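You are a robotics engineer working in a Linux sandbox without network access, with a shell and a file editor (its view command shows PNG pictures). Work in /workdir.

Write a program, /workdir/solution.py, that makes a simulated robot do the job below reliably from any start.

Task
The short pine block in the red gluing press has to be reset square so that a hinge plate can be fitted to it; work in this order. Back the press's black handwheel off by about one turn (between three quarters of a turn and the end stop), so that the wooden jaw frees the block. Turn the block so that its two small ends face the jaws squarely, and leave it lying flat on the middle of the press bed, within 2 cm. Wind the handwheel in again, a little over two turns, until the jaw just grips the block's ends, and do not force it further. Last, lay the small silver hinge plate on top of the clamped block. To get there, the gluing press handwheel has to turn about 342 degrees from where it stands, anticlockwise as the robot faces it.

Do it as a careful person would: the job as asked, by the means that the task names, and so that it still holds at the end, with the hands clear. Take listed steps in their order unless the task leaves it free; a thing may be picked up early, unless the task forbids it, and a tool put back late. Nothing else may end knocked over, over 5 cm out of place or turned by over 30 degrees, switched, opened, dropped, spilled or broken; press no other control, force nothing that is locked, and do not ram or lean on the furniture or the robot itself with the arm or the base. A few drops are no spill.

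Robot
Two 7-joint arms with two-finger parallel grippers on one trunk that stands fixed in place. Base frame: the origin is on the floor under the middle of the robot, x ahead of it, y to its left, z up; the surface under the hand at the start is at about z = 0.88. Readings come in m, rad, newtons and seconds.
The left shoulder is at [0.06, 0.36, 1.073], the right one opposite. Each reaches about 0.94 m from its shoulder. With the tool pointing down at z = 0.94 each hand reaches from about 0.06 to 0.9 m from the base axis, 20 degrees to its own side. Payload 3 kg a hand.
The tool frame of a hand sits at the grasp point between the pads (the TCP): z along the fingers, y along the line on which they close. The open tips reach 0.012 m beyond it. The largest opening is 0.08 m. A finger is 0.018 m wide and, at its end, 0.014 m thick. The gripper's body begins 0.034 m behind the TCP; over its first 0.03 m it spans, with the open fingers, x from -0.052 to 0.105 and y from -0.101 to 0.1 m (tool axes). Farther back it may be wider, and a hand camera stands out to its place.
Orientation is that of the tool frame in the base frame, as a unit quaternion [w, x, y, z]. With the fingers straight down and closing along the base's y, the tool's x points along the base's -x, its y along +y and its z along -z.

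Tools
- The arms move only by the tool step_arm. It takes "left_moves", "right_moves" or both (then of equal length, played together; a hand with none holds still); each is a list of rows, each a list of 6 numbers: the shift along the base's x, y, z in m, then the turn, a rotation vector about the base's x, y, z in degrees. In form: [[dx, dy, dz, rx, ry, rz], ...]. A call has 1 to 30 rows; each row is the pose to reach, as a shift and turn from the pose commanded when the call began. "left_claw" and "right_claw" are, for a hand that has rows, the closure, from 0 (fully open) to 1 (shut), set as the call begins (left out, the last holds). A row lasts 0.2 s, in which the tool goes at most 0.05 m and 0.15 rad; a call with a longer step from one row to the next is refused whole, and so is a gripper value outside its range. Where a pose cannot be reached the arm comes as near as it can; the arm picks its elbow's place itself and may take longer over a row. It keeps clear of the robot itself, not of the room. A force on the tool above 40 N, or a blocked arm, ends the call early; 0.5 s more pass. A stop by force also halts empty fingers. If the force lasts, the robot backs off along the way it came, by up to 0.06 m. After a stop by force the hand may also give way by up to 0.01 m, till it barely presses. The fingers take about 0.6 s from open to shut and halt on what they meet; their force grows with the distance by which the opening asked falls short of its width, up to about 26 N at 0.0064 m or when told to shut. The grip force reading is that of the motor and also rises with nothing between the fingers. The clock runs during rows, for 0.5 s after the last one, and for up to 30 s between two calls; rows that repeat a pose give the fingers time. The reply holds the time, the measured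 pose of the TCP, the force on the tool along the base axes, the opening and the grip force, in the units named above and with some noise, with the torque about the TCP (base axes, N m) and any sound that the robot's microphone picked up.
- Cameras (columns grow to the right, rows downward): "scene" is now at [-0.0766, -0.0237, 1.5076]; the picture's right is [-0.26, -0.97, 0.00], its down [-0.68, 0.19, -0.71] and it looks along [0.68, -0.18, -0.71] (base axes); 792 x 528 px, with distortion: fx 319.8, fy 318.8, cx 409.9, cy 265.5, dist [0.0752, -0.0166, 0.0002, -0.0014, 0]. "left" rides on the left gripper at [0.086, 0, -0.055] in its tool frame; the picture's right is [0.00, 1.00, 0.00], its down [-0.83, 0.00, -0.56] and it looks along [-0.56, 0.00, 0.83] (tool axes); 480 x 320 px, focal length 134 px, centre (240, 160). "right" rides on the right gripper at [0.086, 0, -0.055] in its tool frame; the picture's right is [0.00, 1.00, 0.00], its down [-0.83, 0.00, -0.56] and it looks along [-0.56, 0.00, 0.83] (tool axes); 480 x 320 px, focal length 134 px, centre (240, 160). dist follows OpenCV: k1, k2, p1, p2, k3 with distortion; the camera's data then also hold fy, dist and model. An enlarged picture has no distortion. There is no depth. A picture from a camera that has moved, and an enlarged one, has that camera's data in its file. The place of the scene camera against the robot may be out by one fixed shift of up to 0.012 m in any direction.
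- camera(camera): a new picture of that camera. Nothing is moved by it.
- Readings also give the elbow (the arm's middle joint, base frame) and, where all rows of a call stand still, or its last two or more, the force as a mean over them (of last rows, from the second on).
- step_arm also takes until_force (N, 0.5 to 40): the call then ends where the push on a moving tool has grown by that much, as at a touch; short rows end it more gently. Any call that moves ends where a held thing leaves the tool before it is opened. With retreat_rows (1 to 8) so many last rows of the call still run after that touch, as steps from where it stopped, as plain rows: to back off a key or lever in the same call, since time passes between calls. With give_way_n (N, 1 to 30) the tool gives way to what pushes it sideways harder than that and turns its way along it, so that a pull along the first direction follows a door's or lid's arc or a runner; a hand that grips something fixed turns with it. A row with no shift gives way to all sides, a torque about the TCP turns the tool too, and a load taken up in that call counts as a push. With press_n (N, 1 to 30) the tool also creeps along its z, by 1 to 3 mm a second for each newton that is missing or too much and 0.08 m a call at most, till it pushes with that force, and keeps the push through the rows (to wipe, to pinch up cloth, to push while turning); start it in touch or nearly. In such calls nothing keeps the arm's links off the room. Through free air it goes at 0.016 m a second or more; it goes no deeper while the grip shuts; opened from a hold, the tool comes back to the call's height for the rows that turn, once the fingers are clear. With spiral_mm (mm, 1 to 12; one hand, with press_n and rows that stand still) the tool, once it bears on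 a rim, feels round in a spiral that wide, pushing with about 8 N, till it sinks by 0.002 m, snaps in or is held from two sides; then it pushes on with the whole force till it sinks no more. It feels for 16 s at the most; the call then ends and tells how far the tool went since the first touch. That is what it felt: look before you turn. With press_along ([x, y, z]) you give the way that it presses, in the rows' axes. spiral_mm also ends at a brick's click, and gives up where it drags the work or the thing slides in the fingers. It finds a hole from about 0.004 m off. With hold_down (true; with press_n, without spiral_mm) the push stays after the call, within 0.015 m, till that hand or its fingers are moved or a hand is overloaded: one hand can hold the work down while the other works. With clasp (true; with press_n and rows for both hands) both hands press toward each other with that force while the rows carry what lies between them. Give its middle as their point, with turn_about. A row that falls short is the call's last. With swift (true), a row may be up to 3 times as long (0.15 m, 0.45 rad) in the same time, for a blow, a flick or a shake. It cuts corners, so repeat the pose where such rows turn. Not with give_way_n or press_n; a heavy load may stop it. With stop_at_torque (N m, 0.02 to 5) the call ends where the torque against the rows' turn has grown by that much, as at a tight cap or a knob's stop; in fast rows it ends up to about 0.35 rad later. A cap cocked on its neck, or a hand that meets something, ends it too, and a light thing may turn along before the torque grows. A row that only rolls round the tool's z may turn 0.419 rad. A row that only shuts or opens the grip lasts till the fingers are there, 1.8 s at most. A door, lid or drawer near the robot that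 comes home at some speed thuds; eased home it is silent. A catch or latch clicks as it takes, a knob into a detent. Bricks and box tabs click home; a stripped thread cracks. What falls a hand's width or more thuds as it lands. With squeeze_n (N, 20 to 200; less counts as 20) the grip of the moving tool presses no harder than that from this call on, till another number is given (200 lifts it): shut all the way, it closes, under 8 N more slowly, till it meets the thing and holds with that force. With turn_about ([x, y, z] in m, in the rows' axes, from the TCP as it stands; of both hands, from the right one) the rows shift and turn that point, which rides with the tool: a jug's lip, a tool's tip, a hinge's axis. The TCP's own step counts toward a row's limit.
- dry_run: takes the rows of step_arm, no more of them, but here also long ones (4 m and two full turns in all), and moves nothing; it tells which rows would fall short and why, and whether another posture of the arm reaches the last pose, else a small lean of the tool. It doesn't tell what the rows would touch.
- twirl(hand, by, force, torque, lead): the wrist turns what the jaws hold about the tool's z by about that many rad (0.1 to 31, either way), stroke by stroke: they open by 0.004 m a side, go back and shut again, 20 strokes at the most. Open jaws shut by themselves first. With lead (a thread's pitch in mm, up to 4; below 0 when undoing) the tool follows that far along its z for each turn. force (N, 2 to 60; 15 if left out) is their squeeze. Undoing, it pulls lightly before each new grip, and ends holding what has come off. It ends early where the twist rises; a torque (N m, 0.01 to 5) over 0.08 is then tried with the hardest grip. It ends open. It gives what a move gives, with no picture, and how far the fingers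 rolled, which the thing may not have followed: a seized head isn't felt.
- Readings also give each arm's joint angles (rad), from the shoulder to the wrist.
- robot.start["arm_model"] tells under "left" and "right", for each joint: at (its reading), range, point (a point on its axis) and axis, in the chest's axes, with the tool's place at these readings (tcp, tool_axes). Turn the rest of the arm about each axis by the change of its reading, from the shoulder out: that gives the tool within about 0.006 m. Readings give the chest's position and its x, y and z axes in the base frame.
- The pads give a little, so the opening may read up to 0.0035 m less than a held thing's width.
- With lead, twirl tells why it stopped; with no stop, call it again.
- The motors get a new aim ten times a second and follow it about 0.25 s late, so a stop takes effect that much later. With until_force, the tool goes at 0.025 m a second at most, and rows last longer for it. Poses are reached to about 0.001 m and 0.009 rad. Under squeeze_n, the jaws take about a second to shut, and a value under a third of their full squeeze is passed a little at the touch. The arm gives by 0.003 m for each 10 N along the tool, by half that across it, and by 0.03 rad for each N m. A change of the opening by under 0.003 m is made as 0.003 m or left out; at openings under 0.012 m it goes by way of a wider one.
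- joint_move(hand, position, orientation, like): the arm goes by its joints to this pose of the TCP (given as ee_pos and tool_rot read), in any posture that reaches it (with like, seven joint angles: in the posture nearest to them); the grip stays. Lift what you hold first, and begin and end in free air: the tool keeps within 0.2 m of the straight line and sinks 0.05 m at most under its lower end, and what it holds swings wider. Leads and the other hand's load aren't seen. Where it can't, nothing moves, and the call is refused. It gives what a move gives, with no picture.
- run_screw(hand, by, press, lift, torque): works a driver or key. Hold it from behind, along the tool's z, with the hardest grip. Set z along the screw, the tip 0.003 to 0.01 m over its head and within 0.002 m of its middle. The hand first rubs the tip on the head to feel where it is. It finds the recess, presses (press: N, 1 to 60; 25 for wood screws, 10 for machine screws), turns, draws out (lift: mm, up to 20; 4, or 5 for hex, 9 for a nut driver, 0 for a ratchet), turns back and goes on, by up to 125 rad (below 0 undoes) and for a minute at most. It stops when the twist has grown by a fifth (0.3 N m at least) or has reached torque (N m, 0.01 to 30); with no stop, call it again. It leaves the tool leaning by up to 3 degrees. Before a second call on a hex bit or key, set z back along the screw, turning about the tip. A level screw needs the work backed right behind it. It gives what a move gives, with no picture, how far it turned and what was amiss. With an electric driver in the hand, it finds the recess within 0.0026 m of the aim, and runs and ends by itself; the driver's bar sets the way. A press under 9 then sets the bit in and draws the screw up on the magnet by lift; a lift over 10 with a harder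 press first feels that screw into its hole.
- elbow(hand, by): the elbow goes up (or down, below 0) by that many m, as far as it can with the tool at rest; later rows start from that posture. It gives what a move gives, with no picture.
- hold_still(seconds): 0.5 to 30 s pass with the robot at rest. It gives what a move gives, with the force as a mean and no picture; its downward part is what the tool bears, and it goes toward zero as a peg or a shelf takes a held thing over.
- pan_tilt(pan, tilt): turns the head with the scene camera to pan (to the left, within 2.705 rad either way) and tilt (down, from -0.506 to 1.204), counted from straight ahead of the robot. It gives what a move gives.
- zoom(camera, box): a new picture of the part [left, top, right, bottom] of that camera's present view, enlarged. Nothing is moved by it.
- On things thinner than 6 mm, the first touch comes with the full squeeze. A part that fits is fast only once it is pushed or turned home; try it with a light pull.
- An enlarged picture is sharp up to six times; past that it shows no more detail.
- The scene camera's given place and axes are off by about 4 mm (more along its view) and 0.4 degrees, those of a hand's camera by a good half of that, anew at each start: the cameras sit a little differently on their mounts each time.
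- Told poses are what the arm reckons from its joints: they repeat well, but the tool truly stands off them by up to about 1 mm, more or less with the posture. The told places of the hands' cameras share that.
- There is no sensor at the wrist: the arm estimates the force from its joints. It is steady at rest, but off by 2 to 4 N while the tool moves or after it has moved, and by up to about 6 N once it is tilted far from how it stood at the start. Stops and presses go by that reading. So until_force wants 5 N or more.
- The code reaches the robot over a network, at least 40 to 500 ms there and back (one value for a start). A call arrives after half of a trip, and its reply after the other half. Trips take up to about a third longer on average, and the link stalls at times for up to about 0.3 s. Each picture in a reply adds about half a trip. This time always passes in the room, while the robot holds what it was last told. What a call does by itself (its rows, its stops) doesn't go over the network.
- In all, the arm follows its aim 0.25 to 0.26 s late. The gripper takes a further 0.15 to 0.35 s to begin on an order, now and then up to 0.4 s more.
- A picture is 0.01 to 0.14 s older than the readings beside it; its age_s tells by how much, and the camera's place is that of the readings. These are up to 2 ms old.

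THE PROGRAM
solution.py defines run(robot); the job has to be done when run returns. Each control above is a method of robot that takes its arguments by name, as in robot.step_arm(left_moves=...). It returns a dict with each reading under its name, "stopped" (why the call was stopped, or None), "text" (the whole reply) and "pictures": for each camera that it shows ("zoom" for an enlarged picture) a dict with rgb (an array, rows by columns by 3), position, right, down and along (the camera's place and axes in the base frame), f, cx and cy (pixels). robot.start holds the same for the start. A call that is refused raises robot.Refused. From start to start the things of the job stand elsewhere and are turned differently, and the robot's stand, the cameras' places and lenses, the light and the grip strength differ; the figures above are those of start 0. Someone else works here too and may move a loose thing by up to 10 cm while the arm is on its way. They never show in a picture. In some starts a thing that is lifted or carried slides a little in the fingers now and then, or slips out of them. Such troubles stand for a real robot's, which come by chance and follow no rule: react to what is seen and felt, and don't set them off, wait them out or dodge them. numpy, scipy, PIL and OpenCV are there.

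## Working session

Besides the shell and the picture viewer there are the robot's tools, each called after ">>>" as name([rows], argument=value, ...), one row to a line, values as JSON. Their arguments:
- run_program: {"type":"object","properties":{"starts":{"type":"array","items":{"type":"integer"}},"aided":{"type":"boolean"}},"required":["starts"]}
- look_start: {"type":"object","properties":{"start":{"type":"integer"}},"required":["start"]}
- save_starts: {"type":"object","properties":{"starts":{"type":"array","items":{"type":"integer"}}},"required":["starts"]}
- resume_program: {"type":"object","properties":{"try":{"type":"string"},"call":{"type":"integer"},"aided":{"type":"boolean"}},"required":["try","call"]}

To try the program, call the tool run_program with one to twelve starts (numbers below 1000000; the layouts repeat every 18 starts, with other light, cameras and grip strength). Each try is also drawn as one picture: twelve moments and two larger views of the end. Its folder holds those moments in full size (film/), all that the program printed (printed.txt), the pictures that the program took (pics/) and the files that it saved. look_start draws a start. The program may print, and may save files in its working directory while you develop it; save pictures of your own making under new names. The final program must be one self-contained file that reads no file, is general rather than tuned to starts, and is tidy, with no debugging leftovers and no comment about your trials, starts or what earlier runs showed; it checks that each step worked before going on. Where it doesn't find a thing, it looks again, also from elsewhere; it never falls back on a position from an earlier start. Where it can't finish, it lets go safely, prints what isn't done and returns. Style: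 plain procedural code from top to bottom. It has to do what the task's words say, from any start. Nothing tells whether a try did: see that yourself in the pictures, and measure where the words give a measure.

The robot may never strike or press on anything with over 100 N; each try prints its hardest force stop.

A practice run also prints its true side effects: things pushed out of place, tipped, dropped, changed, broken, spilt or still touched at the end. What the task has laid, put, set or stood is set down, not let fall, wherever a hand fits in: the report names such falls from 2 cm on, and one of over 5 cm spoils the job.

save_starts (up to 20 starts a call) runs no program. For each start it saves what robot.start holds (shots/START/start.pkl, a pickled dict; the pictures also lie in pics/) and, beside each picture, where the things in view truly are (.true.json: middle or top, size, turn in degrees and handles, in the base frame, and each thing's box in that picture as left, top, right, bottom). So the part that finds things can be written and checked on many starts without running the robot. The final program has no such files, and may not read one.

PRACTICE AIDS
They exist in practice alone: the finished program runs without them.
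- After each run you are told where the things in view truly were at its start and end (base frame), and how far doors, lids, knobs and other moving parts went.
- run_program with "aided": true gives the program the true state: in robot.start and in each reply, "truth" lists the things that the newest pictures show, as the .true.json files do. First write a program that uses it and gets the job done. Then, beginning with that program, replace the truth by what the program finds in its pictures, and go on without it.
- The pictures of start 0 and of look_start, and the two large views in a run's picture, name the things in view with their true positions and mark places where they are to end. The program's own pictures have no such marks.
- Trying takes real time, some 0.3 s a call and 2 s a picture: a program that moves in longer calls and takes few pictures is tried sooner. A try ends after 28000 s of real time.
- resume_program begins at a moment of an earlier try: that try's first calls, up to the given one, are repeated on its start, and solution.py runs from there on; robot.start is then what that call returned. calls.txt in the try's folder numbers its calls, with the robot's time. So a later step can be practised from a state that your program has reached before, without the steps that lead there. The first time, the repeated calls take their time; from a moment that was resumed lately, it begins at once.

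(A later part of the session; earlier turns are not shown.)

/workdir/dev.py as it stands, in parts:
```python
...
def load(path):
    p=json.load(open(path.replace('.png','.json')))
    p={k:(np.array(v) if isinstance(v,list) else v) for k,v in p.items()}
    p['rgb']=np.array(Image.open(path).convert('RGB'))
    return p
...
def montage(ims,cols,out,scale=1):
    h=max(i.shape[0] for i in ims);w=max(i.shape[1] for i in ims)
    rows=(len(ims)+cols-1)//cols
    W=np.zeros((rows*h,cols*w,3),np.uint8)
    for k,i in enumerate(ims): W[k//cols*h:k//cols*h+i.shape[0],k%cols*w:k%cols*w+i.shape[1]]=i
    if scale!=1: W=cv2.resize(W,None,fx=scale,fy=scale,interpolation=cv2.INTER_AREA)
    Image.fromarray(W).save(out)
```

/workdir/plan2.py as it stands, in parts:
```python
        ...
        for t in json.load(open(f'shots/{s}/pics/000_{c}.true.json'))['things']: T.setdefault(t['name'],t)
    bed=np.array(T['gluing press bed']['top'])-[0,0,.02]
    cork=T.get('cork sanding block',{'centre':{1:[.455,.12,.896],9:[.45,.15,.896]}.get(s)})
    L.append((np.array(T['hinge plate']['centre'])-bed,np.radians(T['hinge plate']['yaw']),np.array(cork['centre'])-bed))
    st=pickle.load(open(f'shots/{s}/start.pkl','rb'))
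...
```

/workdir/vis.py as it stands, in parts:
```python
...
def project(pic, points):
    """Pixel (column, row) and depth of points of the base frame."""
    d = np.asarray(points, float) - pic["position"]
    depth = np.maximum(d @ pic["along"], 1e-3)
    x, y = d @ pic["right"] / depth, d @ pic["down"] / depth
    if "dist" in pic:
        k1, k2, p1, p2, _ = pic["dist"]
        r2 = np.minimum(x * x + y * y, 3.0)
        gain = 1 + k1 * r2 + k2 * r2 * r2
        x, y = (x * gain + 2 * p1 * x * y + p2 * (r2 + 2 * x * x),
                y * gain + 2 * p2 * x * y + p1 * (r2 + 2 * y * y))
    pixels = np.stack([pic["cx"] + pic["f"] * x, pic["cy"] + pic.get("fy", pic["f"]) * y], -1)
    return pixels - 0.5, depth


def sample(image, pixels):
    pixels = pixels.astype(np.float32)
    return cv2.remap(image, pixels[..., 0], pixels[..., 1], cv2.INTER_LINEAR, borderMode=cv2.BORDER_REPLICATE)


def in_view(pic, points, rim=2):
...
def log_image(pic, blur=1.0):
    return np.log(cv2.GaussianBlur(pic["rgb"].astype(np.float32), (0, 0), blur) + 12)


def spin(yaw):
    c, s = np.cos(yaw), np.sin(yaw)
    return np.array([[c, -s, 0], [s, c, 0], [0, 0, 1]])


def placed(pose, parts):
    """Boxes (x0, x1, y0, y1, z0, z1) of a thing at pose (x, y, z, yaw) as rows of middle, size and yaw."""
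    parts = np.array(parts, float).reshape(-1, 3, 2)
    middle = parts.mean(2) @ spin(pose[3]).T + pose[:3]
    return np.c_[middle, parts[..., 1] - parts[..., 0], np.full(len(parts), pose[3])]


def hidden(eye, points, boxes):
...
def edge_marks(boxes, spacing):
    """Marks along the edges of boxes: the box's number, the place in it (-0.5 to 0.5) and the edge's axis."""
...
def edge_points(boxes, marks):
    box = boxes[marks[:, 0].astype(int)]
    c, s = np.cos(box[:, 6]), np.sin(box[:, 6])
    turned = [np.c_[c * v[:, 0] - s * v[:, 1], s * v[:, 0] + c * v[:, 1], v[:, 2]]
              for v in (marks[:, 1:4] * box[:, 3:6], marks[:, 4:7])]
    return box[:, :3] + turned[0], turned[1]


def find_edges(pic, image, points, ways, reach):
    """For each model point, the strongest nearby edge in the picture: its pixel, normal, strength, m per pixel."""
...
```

View /workdir/v/a.png

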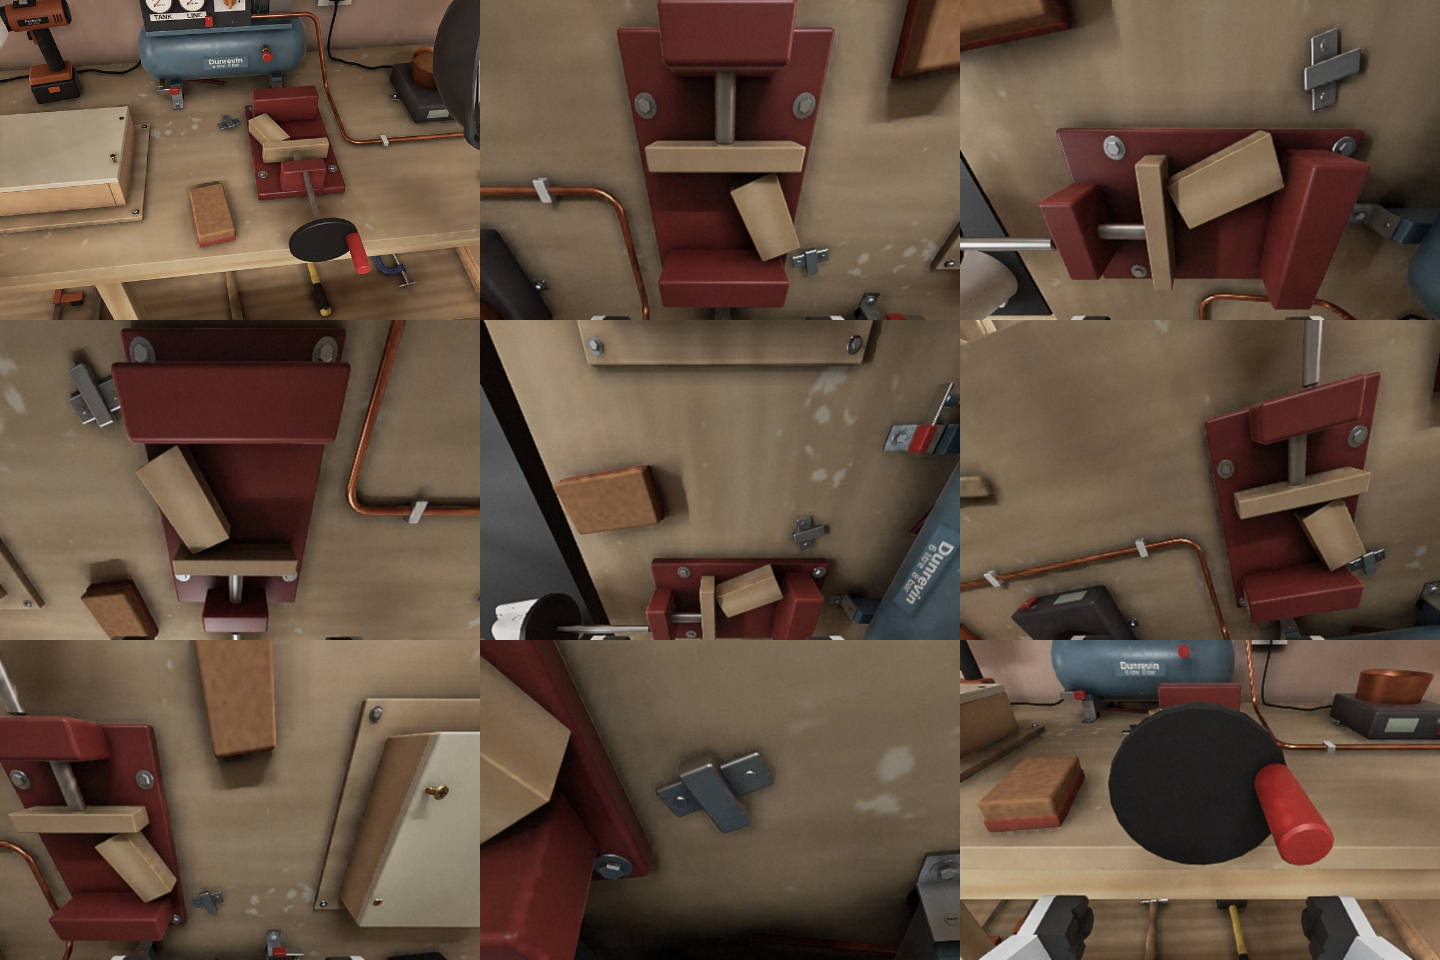

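```bash
cd /workdir && cat > see.py <<'E'
from vis import *
from numpy.linalg import norm
BENCH=0.88
BED=0.02
PIVOT = np.array([-0.2825, 0.0, 0.07])
CRANK=0.045
BASE = (-0.1425, 0.1275, -0.085, 0.085, 0, 0.02)
NUT = (-0.1415, -0.1135, -0.04, 0.04, 0.02, 0.079)
FIXED_JAW = (0.0575, 0.0975, -0.07, 0.07, 0.02, 0.0845)
WOODEN_JAW = (-0.0775, -0.0575, -0.065, 0.065, 0.0205, 0.0625)
PRESS = dict(parts=[BASE], tint=(0.75, -0.25), cell=0.005, yaws=np.radians(np.arange(-30, 31, 3)))
BLOCK = dict(parts=[(-0.045, 0.045, -0.022, 0.022, 0, 0.032)], tint=(0.0, 0.05), cell=0.002, yaws=np.radians(np.arange(-90, 90, 5)))
CORK = dict(parts=[(-0.056, 0.056, -0.033, 0.033, 0, 0.032)], tint=(0.25, 0.2), cell=0.003, yaws=np.radians(np.arange(-90, 90, 5)))
PLATE = dict(parts=[(-0.021, 0.021, -0.008, 0.008, 0, 0.01), (-0.009, 0.009, -0.025, 0.025, 0, 0.003)], tint=(-0.2, -0.25), cell=0.0015, yaws=np.radians(np.arange(-90, 90, 6)))


def reframe(pic, site, trim=np.zeros(6)):
    axes = np.stack([pic["right"], pic["down"], pic["along"]], 1)
    position = (pic["position"] + axes @ trim[:3] - site[:3]) @ spin(site[3])
    right, down, along = (axes @ Rotation.from_rotvec(trim[3:]).as_matrix()).T @ spin(site[3])
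    return dict(pic, position=position, right=right, down=down, along=along)


def press_boxes(slide):
    return np.r_[placed(np.zeros(4), [BASE, NUT, FIXED_JAW]), placed(np.array([slide, 0, 0, 0]), [WOODEN_JAW])]


def fit_edges(model, guess, spread, reaches, screens=np.zeros((0, 7)), spacing=0.003):
    values = np.array(guess, float)
    images = [log_image(pic) for pic in model(values)[0]]
    marks = edge_marks(model(values)[1], spacing)

    def misfit(trial):
        pics, boxes = model(trial)
        points = edge_points(boxes, marks)[0]
        offs = [((project(pic, points[seen])[0] - pixels) * normal).sum(1) * scale * np.minimum(strength / 0.3, 1)
                for pic, (seen, pixels, normal, strength, scale) in zip(pics, found)]
        return np.concatenate([*offs, 0.0007 * (trial - guess) / spread]) / 0.0007

    for reach in reaches:
        pics, boxes = model(values)
        points, ways = edge_points(boxes, marks)
        found = []
        for pic, image in zip(pics, images):
            seen = in_view(pic, points) & ~hidden(pic["position"], points, np.r_[boxes, screens])
            if seen.sum() < 20:
                return values, 0.0
            found.append((seen, *find_edges(pic, image, points[seen], ways[seen], reach)))
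        values = least_squares(misfit, values, loss="cauchy", x_scale=spread, max_nfev=8).x
    return values, np.mean(np.concatenate([np.minimum(f[3] / 0.2, 1) for f in found]))
E
cat > data.py <<'E'
from dev import load, montage, glob, json
from see import *
np.set_printoptions(precision=2,suppress=True,linewidth=200)
def truth(s):
    T={}
    for c in ['scene','left','right']:
        for t in json.load(open(f'shots/{s%18}/pics/000_{c}.true.json'))['things']: T.setdefault(t['name'],t)
    bx,by=T['gluing press bed']['top'][:2]
    site=np.array([round((bx-.0125)/.05)*.05+.0125,by,.88,0])
    T.setdefault('cork sanding block',{'centre':{1:[.44,.092,.896],9:[.465,.15,.896]}.get(s%18),'yaw':8})
    P={k:np.r_[np.array(T[n]['centre'][:2])-site[:2],z,np.radians(T[n]['yaw'])] for k,n,z in (('block','pine offcut',.02),('plate','hinge plate',0),('cork','cork sanding block',0))}
    return site,P
STARTS=[0,1,3,4,5,6,7,8,9,11,13,15]
def pics(s,run='011'):
    P=[dict(load(f),hand=True) for f in sorted(glob.glob(f'runs/{run}_start{s}/pics/*zoom.png'))]
    P[0]['hand']=False
    return P
def draw(p,B,screens=np.zeros((0,7)),k=1.0,im=None,col=(0,255,0)):
    P,_=edge_points(B,edge_marks(B,0.004));ok=in_view(p,P)&~hidden(p['position'],P,np.r_[B,screens])
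    if im is None: im=cv2.resize(p['rgb'],None,fx=k,fy=k)
    for u,v in (project(p,P[ok])[0]+.5)*k-.5: cv2.circle(im,(int(round(u)),int(round(v))),1,col,-1)
    return im
E
cat > t1.py <<'E'
from data import *
import time,pickle
rng=np.random.default_rng(1);TR={}
for s in STARTS:
    site,T=truth(s);P=pics(s);t=time.time()
    g=np.r_[site[:2]+rng.normal(size=2)*.005,rng.normal()*.02,0.012,np.zeros(6)]
    model=lambda x:([reframe(p,np.r_[x[:2],BENCH,x[2]],x[4:]) for p in P[1:4]],press_boxes(x[3]))
    x,sup=fit_edges(model,g,np.array([.02,.02,.1,.01,.004,.004,.004,.007,.007,.007]),[.015,.012,.009,.006,.004,.003,.002,.0015,.0015],spacing=.005)
    TR[s]=x
    print(s,(x[:2]-site[:2])*1000,np.degrees(x[2]).round(2),(x[3]*1000).round(2),x[4:7]*1000,np.degrees(x[7:]),round(sup,2),round(time.time()-t,1))
    # colours
    out=[]
    for k in (1,4,7):
        p=reframe(P[k],np.r_[x[:2],BENCH,x[2]],x[4:]);im=log_image(p);ch=lambda v:np.array([v[0]-v[1],v[1]-v[2],v.mean()])
        def at(pts):
            pts=np.array(pts,float);ok=in_view(p,pts)
            return ch(np.median(sample(im,project(p,pts[ok])[0][None])[0],0)) if ok.any() else np.zeros(3)*np.nan
        g=np.array([(a,b,0) for a in np.linspace(-1,1,7) for b in np.linspace(-1,1,7)])
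        bench=at(g*[.1,.06,0]+[0,.2,0])
        out.append(np.r_[bench,at(g*[.04,.05,0]+[0,-.02,.02])-bench,at(g*[.015,.005,0]@spin(T['plate'][3]).T+T['plate'][:3]+[0,0,.01])-bench,at(g*.015+T['block'][:3]+[0,0,.032])-bench,at(g*.02+T['cork'][:3]+[0,0,.032])-bench])
    TR[s,'c']=out
pickle.dump(TR,open('tr.pkl','wb'))
for s in STARTS[:7]:
    for o in TR[s,'c']: print(s,o)
E
python t1.py
```

```text
0 [0.08 0.27] -1.16 9.42 [ 0.02  1.93 -7.77] [ 0.14 -0.72  0.99] 0.85 0.8
1 [ 1.36 -0.71] -1.09 9.69 [ 1.97 -0.44 -6.93] [ 0.09 -0.5   0.79] 0.82 0.5
3 [ 2.17 -0.54] -1.13 9.75 [ 2.14  4.   -6.61] [-0.06 -0.65  0.81] 0.86 0.5
4 [ 0.22 -0.65] -0.71 10.03 [ 1.98  4.67 -6.92] [ 0.32 -0.28  0.27] 0.87 0.5
5 [0.73 1.81] -0.67 9.81 [ 3.46 -1.38 -5.28] [-0.   -0.42  0.46] 0.82 0.7
6 [ 1.8  -0.85] -0.68 9.7 [ 0.03  1.56 -5.18] [ 0.13 -0.49  0.38] 0.86 0.5
7 [ 0.54 -0.76] -0.78 9.61 [ 3.53  0.8  -0.82] [-0.11 -0.26  0.59] 0.86 0.4
8 [0.37 1.15] -0.57 9.81 [ 2.62  2.06 -4.7 ] [ 0.27 -0.26  0.59] 0.85 0.5
9 [ 1.67 -1.31] -0.58 -10.54 [ 1.72  0.51 -7.74] [ 0.   -0.54  0.26] 0.8 0.7
11 [ 0.76 -0.88] -1.96 10.11 [ 5.65  3.61 -3.53] [ 0.28 -1.24  1.31] 0.8 0.5
13 [0.12 0.64] -0.87 9.8 [ 0.93  0.14 -4.51] [ 0.12 -0.4   0.58] 0.85 0.4
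15 [0.64 0.39] -0.85 9.45 [ 2.63  1.71 -1.17] [-0.3  -0.63  0.53] 0.88 0.5
0 [ 0.13  0.2   4.79  0.55 -0.14 -0.85 -0.09 -0.15 -0.19 -0.01  0.01  0.24  0.15  0.09 -0.15]
0 [ 0.13  0.19  4.79  0.    0.01  0.07 -0.08 -0.13 -0.21 -0.01  0.02  0.26  0.15  0.11 -0.18]
0 [ 0.12  0.19  4.93   nan   nan   nan -0.07 -0.14 -0.3    nan   nan   nan   nan   nan   nan]
1 [ 0.12  0.2   4.96  0.61 -0.14 -0.91 -0.09 -0.17 -0.29  0.    0.01  0.16  0.16  0.09 -0.06]
1 [ 0.12  0.18  5.03  0.1   0.06 -0.43 -0.11 -0.16 -0.24  0.01  0.03  0.14  0.16  0.12 -0.1 ]
1 [ 0.13  0.16  4.94   nan   nan   nan -0.22 -0.23 -0.29   nan   nan   nan   nan   nan   nan]
3 [ 0.13  0.16  4.74  0.58 -0.12 -0.75 -0.2  -0.23 -0.31  0.01  0.03  0.23  0.16  0.1  -0.01]
3 [ 0.14  0.17  4.69  0.12  0.01 -0.37 -0.14 -0.19 -0.3   0.01  0.02  0.2   0.15  0.11 -0.05]
3 [ 0.11  0.17  4.61   nan   nan   nan -0.2  -0.27 -0.25   nan   nan   nan   nan   nan   nan]
4 [ 0.14  0.18  4.8   0.6  -0.11 -0.82 -0.09 -0.13 -0.15 -0.01  0.03  0.21   nan   nan   nan]
4 [ 0.14  0.17  4.7   0.55 -0.11 -0.62 -0.1  -0.14 -0.05  0.01  0.03  0.25  0.15  0.12 -0.17]
4 [ 0.13  0.18  4.82  0.03  0.02  0.1  -0.09 -0.16 -0.25   nan   nan   nan  0.16  0.11 -0.25]
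5 [ 0.13  0.2   4.73  0.55 -0.08 -0.81 -0.11 -0.2  -0.2  -0.    0.02  0.26  0.15  0.11 -0.13]
5 [ 0.14  0.2   4.75  0.06  0.02  0.02 -0.14 -0.2  -0.2  -0.02  0.02  0.25  0.14  0.1  -0.14]
5 [ 0.12  0.17  4.69   nan   nan   nan -0.2  -0.25 -0.27   nan   nan   nan   nan   nan   nan]
6 [ 0.08  0.17  4.8   0.61 -0.13 -0.86 -0.09 -0.14 -0.16  0.    0.02  0.19  0.16  0.12 -0.08]
6 [ 0.07  0.19  4.88  0.2   0.02 -0.58   nan   nan   nan  0.01 -0.01  0.16  0.17  0.09 -0.13]
6 [nan nan nan nan nan nan nan nan nan nan nan nan nan nan nan]
7 [ 0.14  0.19  4.55  0.62 -0.14 -0.74 -0.18 -0.24 -0.5   0.01  0.01  0.27  0.15  0.11 -0.2 ]
7 [ 0.16  0.19  4.5   0.11  0.08 -0.31 -0.21 -0.25 -0.38 -0.02  0.01  0.32  0.13  0.12 -0.17]
7 [ 0.14  0.18  4.56   nan   nan   nan -0.29 -0.28 -0.47   nan   nan   nan   nan   nan   nan]
```

```bash
cd /workdir && cat > t2.py <<'E'
from data import *
import pickle
np.set_printoptions(precision=4)
D=np.array([-.1425,.1275,.085,.02, -.1415,-.1135,.04,.079, -.0655,-.0455,.065,.0625, .0575,.0975,.07,.0845, .045,.022,.032])
def boxes(d,T):
    b0,b1,bw,bh,n0,n1,nw,nh,w0,w1,ww,wh,f0,f1,fw,fh,kl,kw,kh=d
    return np.r_[placed(np.zeros(4),[(b0,b1,-bw,bw,0,bh),(n0,n1,-nw,nw,.02,nh),(w0,w1,-ww,ww,.0205,wh),(f0,f1,-fw,fw,.02,fh)]),placed(T['block'],[(-kl,kl,-kw,kw,0,kh)])]
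data=[(truth(s),pics(s)[1:7]) for s in STARTS]
ims=[[log_image(p) for p in P] for _,P in data]
trims=np.zeros((len(data),6))
marks=edge_marks(boxes(D,data[0][0][1]),0.005)
def obs_for(i,reach):
    (site,T),P=data[i];B=boxes(D,T);pts,W=edge_points(B,marks);o=[]
    for p,im in zip(P,ims[i]):
        q=reframe(p,site,trims[i]);ok=in_view(q,pts)&~hidden(q['position'],pts,B)
        px,n,s,sc=find_edges(q,im,pts[ok],W[ok],reach);o.append((p,ok,px,n,np.clip(s/.3,0,1)*sc))
    return o
def res(i,o,d,t):
    (site,T),P=data[i];pts=edge_points(boxes(d,T),marks)[0]
    return np.concatenate([((project(reframe(p,site,t),pts[ok])[0]-px)*n).sum(1)*w/.0007 for p,ok,px,n,w in o])
from scipy.sparse import lil_matrix
for reach in (.008,.006,.004,.003,.002,.0015,.0015):
    O=[obs_for(i,reach) for i in range(len(data))]
    for it in range(3):
        n=len(D);H=np.zeros((n+6*len(data),)*2);g=np.zeros(len(H))
        for i,o in enumerate(O):
            x=np.r_[D,trims[i]];f=lambda x:res(i,o,x[:n],x[n:]);r=f(x)
            J=np.stack([(f(x+1e-5*e)-r)/1e-5 for e in np.eye(n+6)],1);w=1/(1+r*r)
            idx=np.r_[np.arange(n),n+6*i+np.arange(6)]
            H[np.ix_(idx,idx)]+=J.T@(J*w[:,None]);g[idx]+=J.T@(r*w)
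        dx=-np.linalg.solve(H+np.eye(len(H))*1e4,g);D=D+dx[:n];trims+=dx[n:].reshape(-1,6)
print(D);np.set_printoptions(precision=2);print(np.c_[trims[:,:3]*1000,np.degrees(trims[:,3:])]);print(np.c_[trims[:,:3]*1000,np.degrees(trims[:,3:])].mean(0))
pickle.dump(dict(zip(STARTS,trims)),open('trims.pkl','wb'))
(site,T),P=data[-1]
montage([draw(reframe(p,site,trims[-1]),boxes(D,T),k=1.5) for p in P[:4]],2,'v/a.png')
E
python t2.py
```

```text
[-0.1396  0.1267  0.0838  0.0172 -0.1398 -0.114   0.0387  0.0753 -0.0661 -0.0458  0.0644  0.0604  0.0595  0.0953  0.0691  0.0844  0.0458  0.0226  0.0308]
[[ 0.11  0.96 -2.    0.26 -0.43 -0.07]
 [-0.54 -3.13 -1.71  0.04  0.29 -0.08]
 [-0.83  1.21 -2.02 -0.15  0.13  0.09]
 [ 1.23  1.95 -2.1  -0.    0.17 -0.27]
 [ 3.72 -4.73  0.54 -0.39 -0.43 -0.14]
 [-2.92  0.1  -0.65  0.32  0.22  0.04]
 [ 2.69 -0.92  4.39 -0.14  0.24 -0.19]
 [ 2.79 -1.08 -0.21 -0.17 -0.24  0.01]
 [-1.58 -1.42 -3.44  0.11  0.26  0.04]
 [ 1.39  0.21  0.89 -0.07  0.11 -0.04]
 [ 2.14 -2.37  1.03 -0.17 -0.34 -0.25]
 [ 2.75  0.73  4.13 -0.2  -0.39 -0.24]]
[ 0.91 -0.71 -0.1  -0.05 -0.03 -0.09]
```

View /workdir/v/a.png

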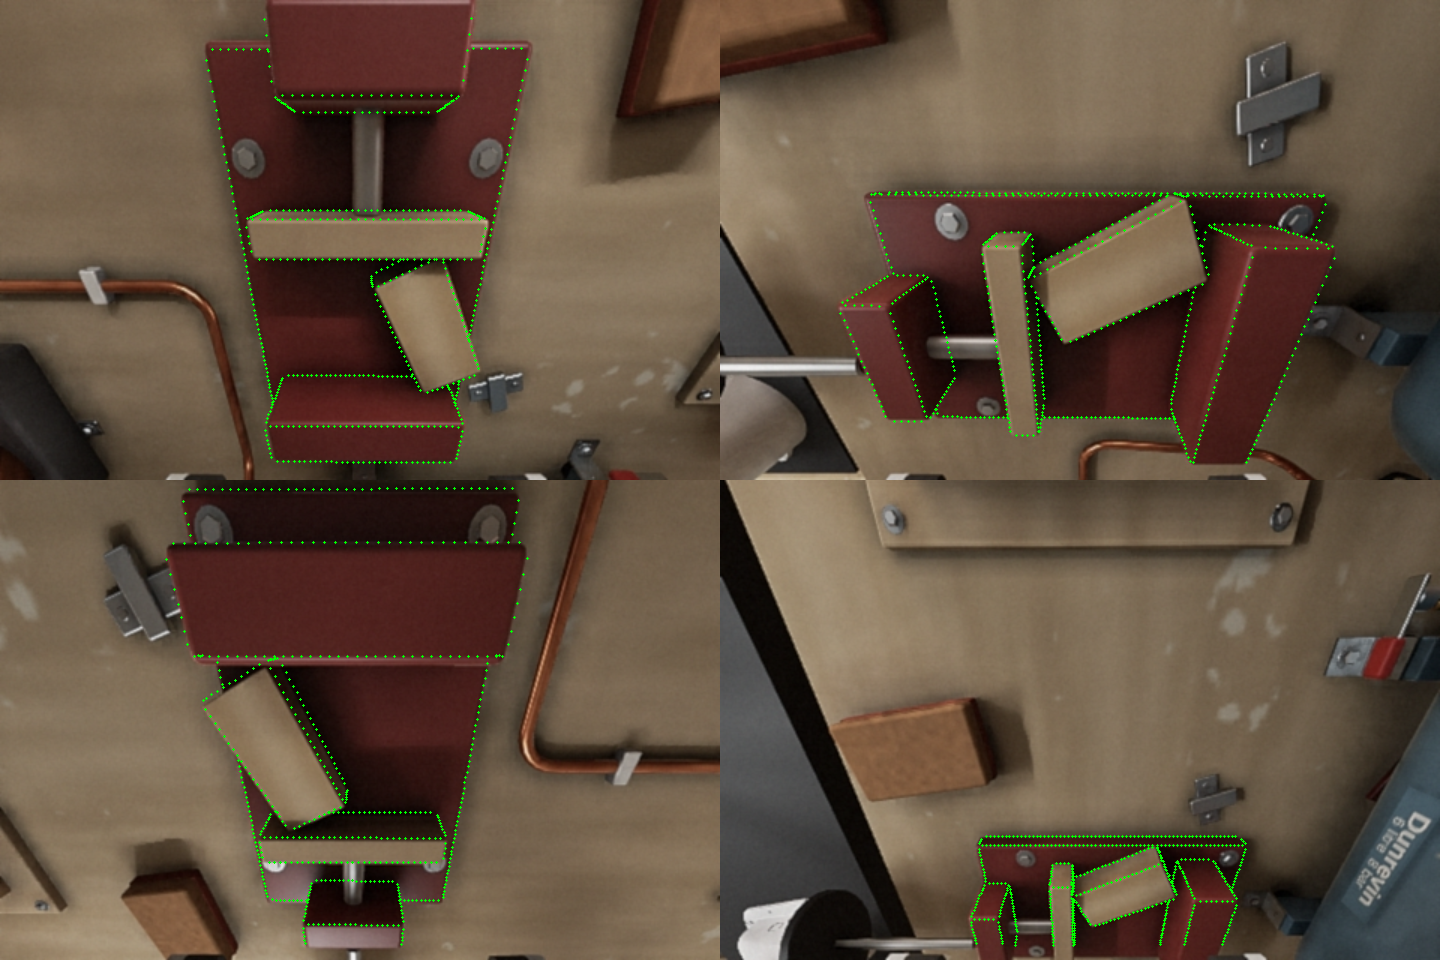

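```bash
cd /workdir && for w in 0.5 0.25; do cat > /tmp/patch.py <<E
import vis,see,data,cv2,numpy as np
def log_image(pic,blur=1.0):
    L=np.log(cv2.GaussianBlur(pic["rgb"].astype(np.float32), (0, 0), blur) + 12)
    return np.dstack([1.5*(L[...,0]-L[...,1]),1.5*(L[...,1]-L[...,2]),$w*1.7*L.mean(2)])
data.log_image=log_image;see.log_image=log_image
exec(open('t2.py').read().replace("v/a.png","v/a$w.png"))
E
PYTHONPATH=. python /tmp/patch.py | sed -n '1p;$p'; done; python - <<'E'
from data import *
p=pics(15)[1]
print({k:v for k,v in p.items() if k!='rgb'})
montage([cv2.resize(p['rgb'][0:110,120:380],None,fx=5,fy=5,interpolation=cv2.INTER_CUBIC),cv2.resize(pics(15)[2]['rgb'][110:220,170:430],None,fx=5,fy=5,interpolation=cv2.INTER_CUBIC)],1,'v/a.png')
E
```

```text
{'position': array([ 0.47, -0.15,  1.13]), 'right': array([ 0.,  1., -0.]), 'down': array([0.83, 0.  , 0.56]), 'along': array([ 0.56, -0.  , -0.83]), 'f': 214.8, 'cx': 240.0, 'cy': 256.0, 'age_s': 0.044, 'hand': True}Traceback (most recent call last):
  File "/tmp/patch.py", line 1, in <module>
    import vis,see,data,cv2,numpy as np
  File "/workdir/vis.py", line 2, in <module>
    import cv2
ModuleNotFoundError: No module named 'cv2'
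Traceback (most recent call last):
  File "/tmp/patch.py", line 1, in <module>
    import vis,see,data,cv2,numpy as np
  File "/workdir/vis.py", line 2, in <module>
    import cv2
ModuleNotFoundError: No module named 'cv2'
```

View /workdir/v/a.png

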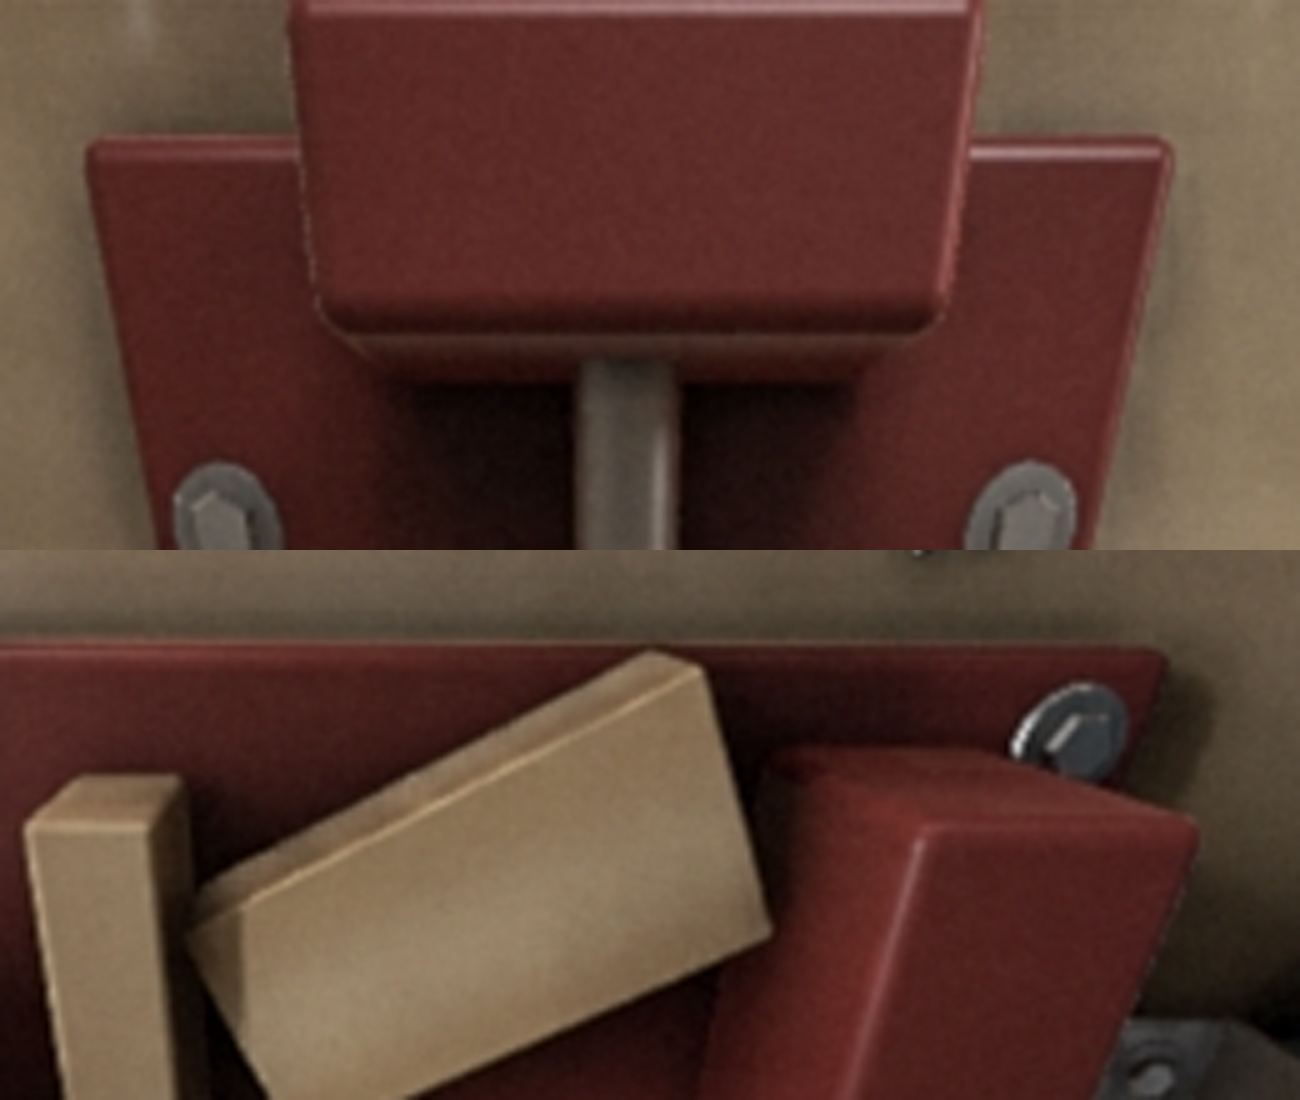

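```bash
cd /workdir && for w in 0.5 0.2 0.0; do cat > patch.py <<E
import vis,see,data,cv2,numpy as np
def log_image(pic,blur=1.0):
    L=np.log(cv2.GaussianBlur(pic["rgb"].astype(np.float32), (0, 0), blur) + 12)
    return np.dstack([1.5*(L[...,0]-L[...,1]),1.5*(L[...,1]-L[...,2]),$w*1.7*L.mean(2)])
data.log_image=log_image;see.log_image=log_image
exec(open('t2.py').read().replace("v/a.png","v/a$w.png"))
E
python patch.py | sed -n '1,4p;$p'; done
```

```text
[-0.1426  0.126   0.084   0.0143 -0.1417 -0.1137  0.0382  0.0724 -0.0663 -0.0458  0.0648  0.0591  0.0574  0.0972  0.0693  0.0793  0.0459  0.0229  0.0289]
[[-0.26 -0.45 -0.49  0.21 -0.38 -0.  ]
 [-0.32 -4.42  0.29 -0.03  0.22  0.01]
 [-1.02  0.76 -0.08 -0.03  0.16  0.11]
[ 0.53 -1.77  1.69 -0.04  0.01 -0.06]
[-0.1426  0.1256  0.0838  0.0145 -0.1422 -0.1135  0.0377  0.0712 -0.0665 -0.0456  0.0648  0.0594  0.0574  0.0972  0.0693  0.0792  0.0461  0.0231  0.0293]
[[-0.22 -0.74 -0.51  0.15 -0.4   0.01]
 [ 0.02 -4.29  0.2   0.01  0.15  0.03]
 [-0.61  1.75  0.14  0.22  0.09  0.09]
[ 0.58 -1.71  1.75 -0.03 -0.01 -0.04]
[-0.1425  0.1254  0.0837  0.0145 -0.1422 -0.1136  0.0377  0.071  -0.0667 -0.0452  0.0649  0.0596  0.0576  0.0973  0.0692  0.079   0.0465  0.0235  0.0292]
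[[-0.26 -0.67 -0.39  0.16 -0.4   0.  ]
 [ 0.17 -4.5   0.33 -0.02  0.13  0.02]
 [-0.33  1.34  0.27  0.15  0.06  0.07]
[ 0.52 -1.83  1.88 -0.06 -0.   -0.04]
```

```bash
cd /workdir && for w in 1.0 0.4 0.15; do cat > patch.py <<E
import vis,see,data,cv2,numpy as np
def log_image(pic,blur=1.0):
    L=cv2.GaussianBlur(pic["rgb"].astype(np.float32), (0, 0), blur)
    L=L/np.median(L.reshape(-1,3),0)
    m=L.mean(2,keepdims=True)
    return ((L-m)+$w*m)*(1/$w)**.7
data.log_image=log_image;see.log_image=log_image
exec(open('t2.py').read().replace("v/a.png","v/a$w.png"))
E
python patch.py | sed -n '1,4p;$p'; done
```

```text
[-0.1397  0.1262  0.0842  0.0167 -0.1403 -0.1151  0.0392  0.074  -0.0659 -0.0464  0.0643  0.06    0.0594  0.0954  0.069   0.0837  0.045   0.0223  0.0301]
[[ 0.16  0.35 -1.78  0.16 -0.46 -0.01]
 [-0.6  -3.34 -1.28  0.05  0.28 -0.06]
 [-0.85  1.43 -1.79 -0.06  0.13  0.12]
[ 0.84 -1.09  0.23 -0.08 -0.04 -0.06]
[-0.1415  0.1259  0.0843  0.0164 -0.1415 -0.1149  0.0389  0.0734 -0.0659 -0.0464  0.0644  0.0599  0.0595  0.0954  0.0692  0.0832  0.045   0.0223  0.0298]
[[ 0.    0.2  -1.67  0.15 -0.43 -0.01]
 [-0.25 -4.07 -0.88 -0.09  0.21 -0.04]
 [-0.71  0.67 -1.25 -0.19  0.11  0.1 ]
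[ 0.75 -1.24  0.43 -0.09 -0.03 -0.08]
[-0.1428  0.1255  0.0845  0.015  -0.1424 -0.1142  0.0386  0.0728 -0.0659 -0.0464  0.0645  0.0589  0.0579  0.0969  0.0692  0.0799  0.0451  0.0224  0.0288]
[[-0.2  -0.51 -1.02  0.15 -0.39 -0.02]
 [-0.2  -4.15 -0.21 -0.01  0.19  0.03]
 [-0.81  1.21 -0.36  0.05  0.14  0.08]
[ 0.67 -1.68  1.27 -0.06 -0.02 -0.05]
```

```bash
cd /workdir && python - <<'E'
s=open('see.py').read()
s=s.replace("log_image(pic)","contrast_image(pic)")
s=s.replace("def press_boxes",'''def contrast_image(pic):
    image = cv2.GaussianBlur(pic["rgb"].astype(np.float32), (0, 0), 1.0)
    image /= np.median(image.reshape(-1, 3), 0) + 1
    return 2 * image - 1.2 * image.mean(2, keepdims=True)


def tint_image(pic):
    image = np.log(cv2.GaussianBlur(pic["rgb"].astype(np.float32), (0, 0), 1.0) + 12)
    return image[..., :2] - image[..., 1:]


def search(pic, thing, level, middle, reach, bench_tint):
    parts, cell = np.array(thing["parts"]), thing["cell"]
    rim = np.ceil(norm(abs(parts[:, :4]).max(0)[1::2]) / cell) + 4
    u = np.arange(-rim, rim + 1) * cell
    patch = np.stack(np.meshgrid(u, u, [0.0]), -1)[:, :, 0]
    xs, ys = (middle[i] + np.arange(-reach[i] - u[-1], reach[i] + u[-1], cell) for i in (0, 1))
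    grid = np.stack(np.meshgrid(xs, ys, [level + parts[:, 5].mean()]), -1)[:, :, 0]
    pixels, seen = project(pic, grid)[0], in_view(pic, grid).astype(np.float32)
    flat = cv2.GaussianBlur(sample(contrast_image(pic), pixels), (0, 0), 0.8)
    slope = np.stack(np.gradient(flat, axis=(1, 0)), -1)
    tint = sample(tint_image(pic), pixels) - bench_tint
    alike = seen * likeness(tint, thing)
    best = (-1.0, None)
    for yaw in thing["yaws"]:
        local = patch @ spin(yaw)
        mask = np.any([(abs(local[..., :2] - box[:2]) < box[3:5] / 2).all(-1) for box in placed(np.zeros(4), parts)], 0).astype(np.float32)
        mask = cv2.GaussianBlur(mask, (0, 0), 0.8)
        outline = np.stack(np.gradient(mask, axis=(1, 0)), -1)
        edges = 0
        for way in spin(yaw).T[:2, :2]:
            kernel = abs(outline @ way)
            edges = edges + cv2.filter2D(seen * np.tanh(norm(slope @ way, axis=2) / 0.08), -1, kernel / kernel.sum() / 2)
        ring = cv2.dilate(mask, np.ones((7, 7))) - mask
        inside = cv2.filter2D(alike, -1, mask / mask.sum() - thing["ring"] * ring / ring.sum())
        rim = int(rim)
        score = (edges * np.maximum(inside, 0))[rim:-rim, rim:-rim]
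        row, col = np.unravel_index(score.argmax(), score.shape)
        if score[row, col] > best[0]:
            best = (score[row, col], np.array([xs[col + rim], ys[row + rim], level, yaw]))
    return best


def likeness(tint, thing):
    return np.exp(-((tint - thing["tint"]) ** 2).sum(-1) / thing["spread"] ** 2).astype(np.float32)


def press_boxes''')
s=s.replace("tint=(0.75, -0.25)","tint=(0.6, -0.12), spread=0.35, ring=0.5").replace("tint=(0.0, 0.05)","tint=(0.0, 0.02), spread=0.15, ring=0.3").replace("tint=(0.25, 0.2)","tint=(0.16, 0.11), spread=0.12, ring=0.3").replace("tint=(-0.2, -0.25)","tint=(-0.17, -0.2), spread=0.19, ring=0.7")
s=s.replace("0, 0.02)\nNUT = (-0.1415, -0.1135, -0.04, 0.04, 0.02, 0.079)","0, 0.02)\nNUT = (-0.1425, -0.1135, -0.04, 0.04, 0.02, 0.076)").replace("0.02, 0.0845)","0.02, 0.083)").replace("0.0205, 0.0625","0.02, 0.0615")
open('see.py','w').write(s)
E
cat > t3.py <<'E'
from data import *
import time,pickle
TR={}
def bench_tint(p):
    t=tint_image(p).reshape(-1,2)[::7];return np.median(t,0)
for s in STARTS:
    site,T=truth(s);P=pics(s);t=time.time()
    s0=np.array([0,0,.88,0]);p=reframe(P[0],s0)
    sc,g=search(p,PRESS,0,[.6,-.1],[.3,.35],bench_tint(p));e0=g-site
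    g=g+s0;p=reframe(P[1],g);bt=bench_tint(reframe(P[4],g))
    sc1,g1=search(p,PRESS,0,[0,0],[.06,.06],bt);g=np.r_[g[:3]+spin(g[3])@g1[:3],g[3]+g1[3]]
    e1=g-site
    model=lambda x:([reframe(p,np.r_[x[:2],BENCH,x[2]],x[4:]) for p in [P[i] for i in (1,2,3,4,6)]],press_boxes(x[3]))
    x,sup=fit_edges(model,np.r_[g[[0,1,3]],.012,np.zeros(6)],np.array([.02,.02,.1,.01,.002,.002,.002,.004,.004,.004]),[.015,.012,.009,.006,.004,.003,.002,.0015,.0015],spacing=.005)
    TR[s]=x,bt
    print(s,round(sc,2),e0[:2]*1000,np.degrees(e0[3]).round(),round(sc1,2),e1[:2]*1000,np.degrees(e1[3]).round(),'|',(x[:2]-site[:2])*1000,np.degrees(x[2]).round(2),(x[3]*1000).round(2),x[4:7]*1000,np.degrees(x[7:]),round(sup,2),round(time.time()-t,1),bt)
pickle.dump(TR,open('tr.pkl','wb'))
E
python t3.py
```

```text
0 0.42 [ 62.5 -10. ] 0.0 0.4 [32.5  0. ] 0.0 | [40.85  3.49] 3.8 12.91 [-1.89  3.47 -4.38] [ 0.68  1.13 -3.09] 0.43 1.5 [0.12 0.18]
1 0.39 [67.5  0. ] 0.0 0.38 [42.5  0. ] 0.0 | [41.72 -0.3 ] 0.42 4.27 [-0.45  2.92 -5.15] [ 1.06  0.42 -0.55] 0.43 1.5 [0.12 0.18]
3 0.42 [ 77.5 -10. ] 0.0 0.4 [32.5  0. ] 0.0 | [34.39  2.59] 0.78 11.03 [-5.8  -0.34  0.36] [ 0.12  1.49 -0.45] 0.44 1.3 [0.13 0.17]
4 0.45 [67.5  0. ] 0.0 0.31 [27.5  0. ] 0.0 | [31.21  4.75] 0.52 6.31 [ 4.15 -8.55  1.58] [-0.76 -0.48 -0.81] 0.41 1.0 [0.13 0.18]
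5 0.43 [ 52.5 -10. ] 0.0 0.4 [-7.5  0. ] 0.0 | [0.93 1.65] 0.21 9.98 [ 1.74 -0.44 -4.03] [ 0.44  0.16 -0.24] 0.75 1.0 [0.12 0.19]
6 0.41 [47.5  0. ] 0.0 0.41 [37.5  0. ] 0.0 | [42.55 -0.66] 0.32 3.34 [-2.22  3.1  -4.4 ] [ 0.61  0.25 -0.42] 0.47 1.2 [0.08 0.17]
7 0.46 [67.5  0. ] 0.0 0.32 [32.5 -5. ] 0.0 | [39.94 -1.61] 0.03 2.28 [ 2.39 12.36 -0.3 ] [ 2.09  0.3  -0.1 ] 0.44 1.1 [0.14 0.18]
8 0.41 [72.5  0. ] 0.0 0.39 [37.5  0. ] 0.0 | [41.56  1.33] 0.49 3.5 [ 1.23  4.57 -3.8 ] [ 0.88  0.36 -0.34] 0.45 1.0 [0.13 0.14]
9 0.42 [67.5  0. ] 0.0 0.39 [37.5  0. ] 0.0 | [42.56 -1.27] 0.41 2.26 [-1.67  1.46 -7.69] [ 0.35  0.46 -0.56] 0.46 1.0 [0.12 0.19]
11 0.45 [52.5  5. ] 0.0 0.41 [-7.5  0. ] 0.0 | [ 0.44 -0.29] -0.01 10.77 [ 1.18  3.2  -1.28] [ 0.43  0.18 -0.11] 0.78 1.0 [0.08 0.17]
13 0.41 [ 77.5 -10. ] 0.0 0.36 [37.5  0. ] 0.0 | [40.56  0.65] 0.02 4.1 [-0.77  2.57 -3.37] [ 0.75  0.26 -0.35] 0.48 1.5 [0.12 0.23]
15 0.39 [ 57.5 -15. ] -3.0 0.39 [33.32  1.29] 0.0 | [41.   0.7] 0.29 3.31 [0.99 4.95 0.23] [ 0.52  0.08 -0.52] 0.47 1.8 [0.14 0.2 ]
```

```bash
cd /workdir && python - <<'E'
s=open('see.py').read()
a=s.index("def search");b=s.index("def press_boxes")
s=s[:a]+'''def search(pic, thing, level, middle, reach, bench_tint):
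    cell = thing["cell"]
    rim = int(1.3 * np.abs(thing["parts"]).max() / cell) + 3
    xs, ys = (np.arange(m - r - rim * cell, m + r + rim * cell, cell) for m, r in zip(middle, reach))
    patch = np.stack(np.meshgrid(*[np.arange(-rim, rim + 1) * cell] * 2), -1)
    contrast, tint = contrast_image(pic), tint_image(pic) - bench_tint
    alike = np.exp(-((tint - thing["tint"]) ** 2).sum(-1) / thing["spread"] ** 2)
    scores = np.zeros((len(thing["yaws"]), len(ys), len(xs)))
    for box in placed(np.zeros(4), thing["parts"]):
        grid = np.stack(np.meshgrid(xs, ys, [level + box[2] + box[5] / 2]), -1)[:, :, 0]
        pixels, seen = project(pic, grid)[0], in_view(pic, grid)
        slope = np.stack(np.gradient(cv2.GaussianBlur(sample(contrast, pixels), (0, 0), 0.8), axis=(1, 0)), -1)
        filling = seen * sample(alike, pixels)
        for score, yaw in zip(scores, thing["yaws"]):
            axes = spin(yaw)[:2, :2]
            beyond = (abs(patch @ axes - box[:2]) - box[3:5] / 2) / cell
            inside = 1.0 * (beyond.max(-1) < 0)
            sides = np.maximum(1 - abs(beyond), 0) * (beyond[..., ::-1] < 0)
            edges = seen[..., None] * np.tanh(norm(slope @ axes, axis=2) / 0.08)
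            outline = cv2.filter2D(edges, -1, sides[..., 0])[..., 0] + cv2.filter2D(edges, -1, sides[..., 1])[..., 1]
            score += outline / sides.sum() * cv2.filter2D(filling, -1, inside / inside.sum()) / len(thing["parts"])
    scores = scores[:, rim:-rim, rim:-rim]
    k, row, col = np.unravel_index(scores.argmax(), scores.shape)
    return scores.max(), np.array([xs[col + rim], ys[row + rim], level, thing["yaws"][k]])


'''+s[b:]
s=s.replace("PRESS = dict(parts=[BASE]","PRESS = dict(parts=[BASE, NUT, FIXED_JAW]")
s=s.replace("outline = cv2.filter2D(edges, -1, sides[..., 0])[..., 0] + cv2.filter2D(edges, -1, sides[..., 1])[..., 1]","outline = sum(cv2.filter2D(edges[..., i], -1, sides[..., i]) for i in (0, 1))")
open('see.py','w').write(s)
E
python t3.py
```

```text
0 0.69 [  2.5 -10. ] 0.0 0.5 [2.5 5. ] 0.0 | [0.73 0.25] -0.07 9.73 [-0.9   2.14 -6.37] [ 0.32 -0.22  0.02] 0.76 2.2 [0.12 0.18]
1 0.67 [2.5 0. ] 0.0 0.59 [2.5 0. ] 0.0 | [ 1.5  -0.73] 0.07 9.78 [-0.16  0.45 -5.37] [ 0.55  0.25 -0.19] 0.74 1.9 [0.12 0.18]
3 0.69 [12.5 -5. ] 0.0 0.57 [-2.5  0. ] 0.0 | [ 1.38 -0.41] 0.23 10.88 [-0.06  5.87 -4.43] [ 0.64  0.15 -0.24] 0.78 1.8 [0.13 0.17]
4 0.74 [7.5 0. ] 0.0 0.53 [-2.5  0. ] 0.0 | [ 0.56 -0.38] -0.01 9.67 [ 0.03  4.11 -6.34] [ 0.3   0.31 -0.19] 0.78 1.9 [0.13 0.18]
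5 0.73 [-7.5 -5. ] 0.0 0.66 [2.5 0. ] 0.0 | [0.93 1.66] 0.22 9.99 [ 1.75 -0.44 -4.04] [ 0.44  0.16 -0.25] 0.75 1.9 [0.12 0.19]
6 0.69 [-7.5  5. ] 0.0 0.57 [-2.5  0. ] 0.0 | [ 1.39 -0.85] -0.01 10.54 [-1.39  2.76 -3.41] [ 0.61 -0.02 -0.09] 0.81 2.2 [0.08 0.17]
7 0.71 [7.5 0. ] 0.0 0.61 [-2.5 -5. ] 0.0 | [ 0.45 -0.4 ] 0.07 9.75 [1.72 0.75 0.  ] [ 0.02  0.37 -0.11] 0.77 2.0 [0.14 0.18]
8 0.67 [7.5 5. ] 0.0 0.58 [-2.5  0. ] 0.0 | [0.65 1.17] 0.23 10.01 [ 1.55  2.55 -3.63] [ 0.53  0.18 -0.07] 0.79 2.0 [0.13 0.14]
9 0.68 [7.5 5. ] 0.0 0.51 [2.5 0. ] 0.0 | [ 1.45 -1.5 ] 0.03 9.87 [-0.01  0.75 -6.5 ] [ 0.28 -0.02 -0.18] 0.81 2.0 [0.12 0.19]
11 0.74 [2.5 5. ] 0.0 0.66 [-2.5  0. ] 0.0 | [ 0.43 -0.29] -0.01 10.77 [ 1.13  3.19 -1.29] [ 0.43  0.19 -0.11] 0.78 2.0 [0.08 0.17]
13 0.71 [17.5 -5. ] 0.0 0.67 [-2.5  0. ] 0.0 | [0.4  0.68] -0.07 9.61 [-0.65  0.04 -3.61] [ 0.21  0.15 -0.07] 0.77 2.1 [0.12 0.23]
15 0.7 [ -2.5 -10. ] 0.0 0.67 [-2.5  0. ] 0.0 | [-0.52  0.44] 0.1 11.03 [1.41 3.37 1.23] [ 0.34 -0.13 -0.28] 0.76 2.1 [0.14 0.2 ]
```

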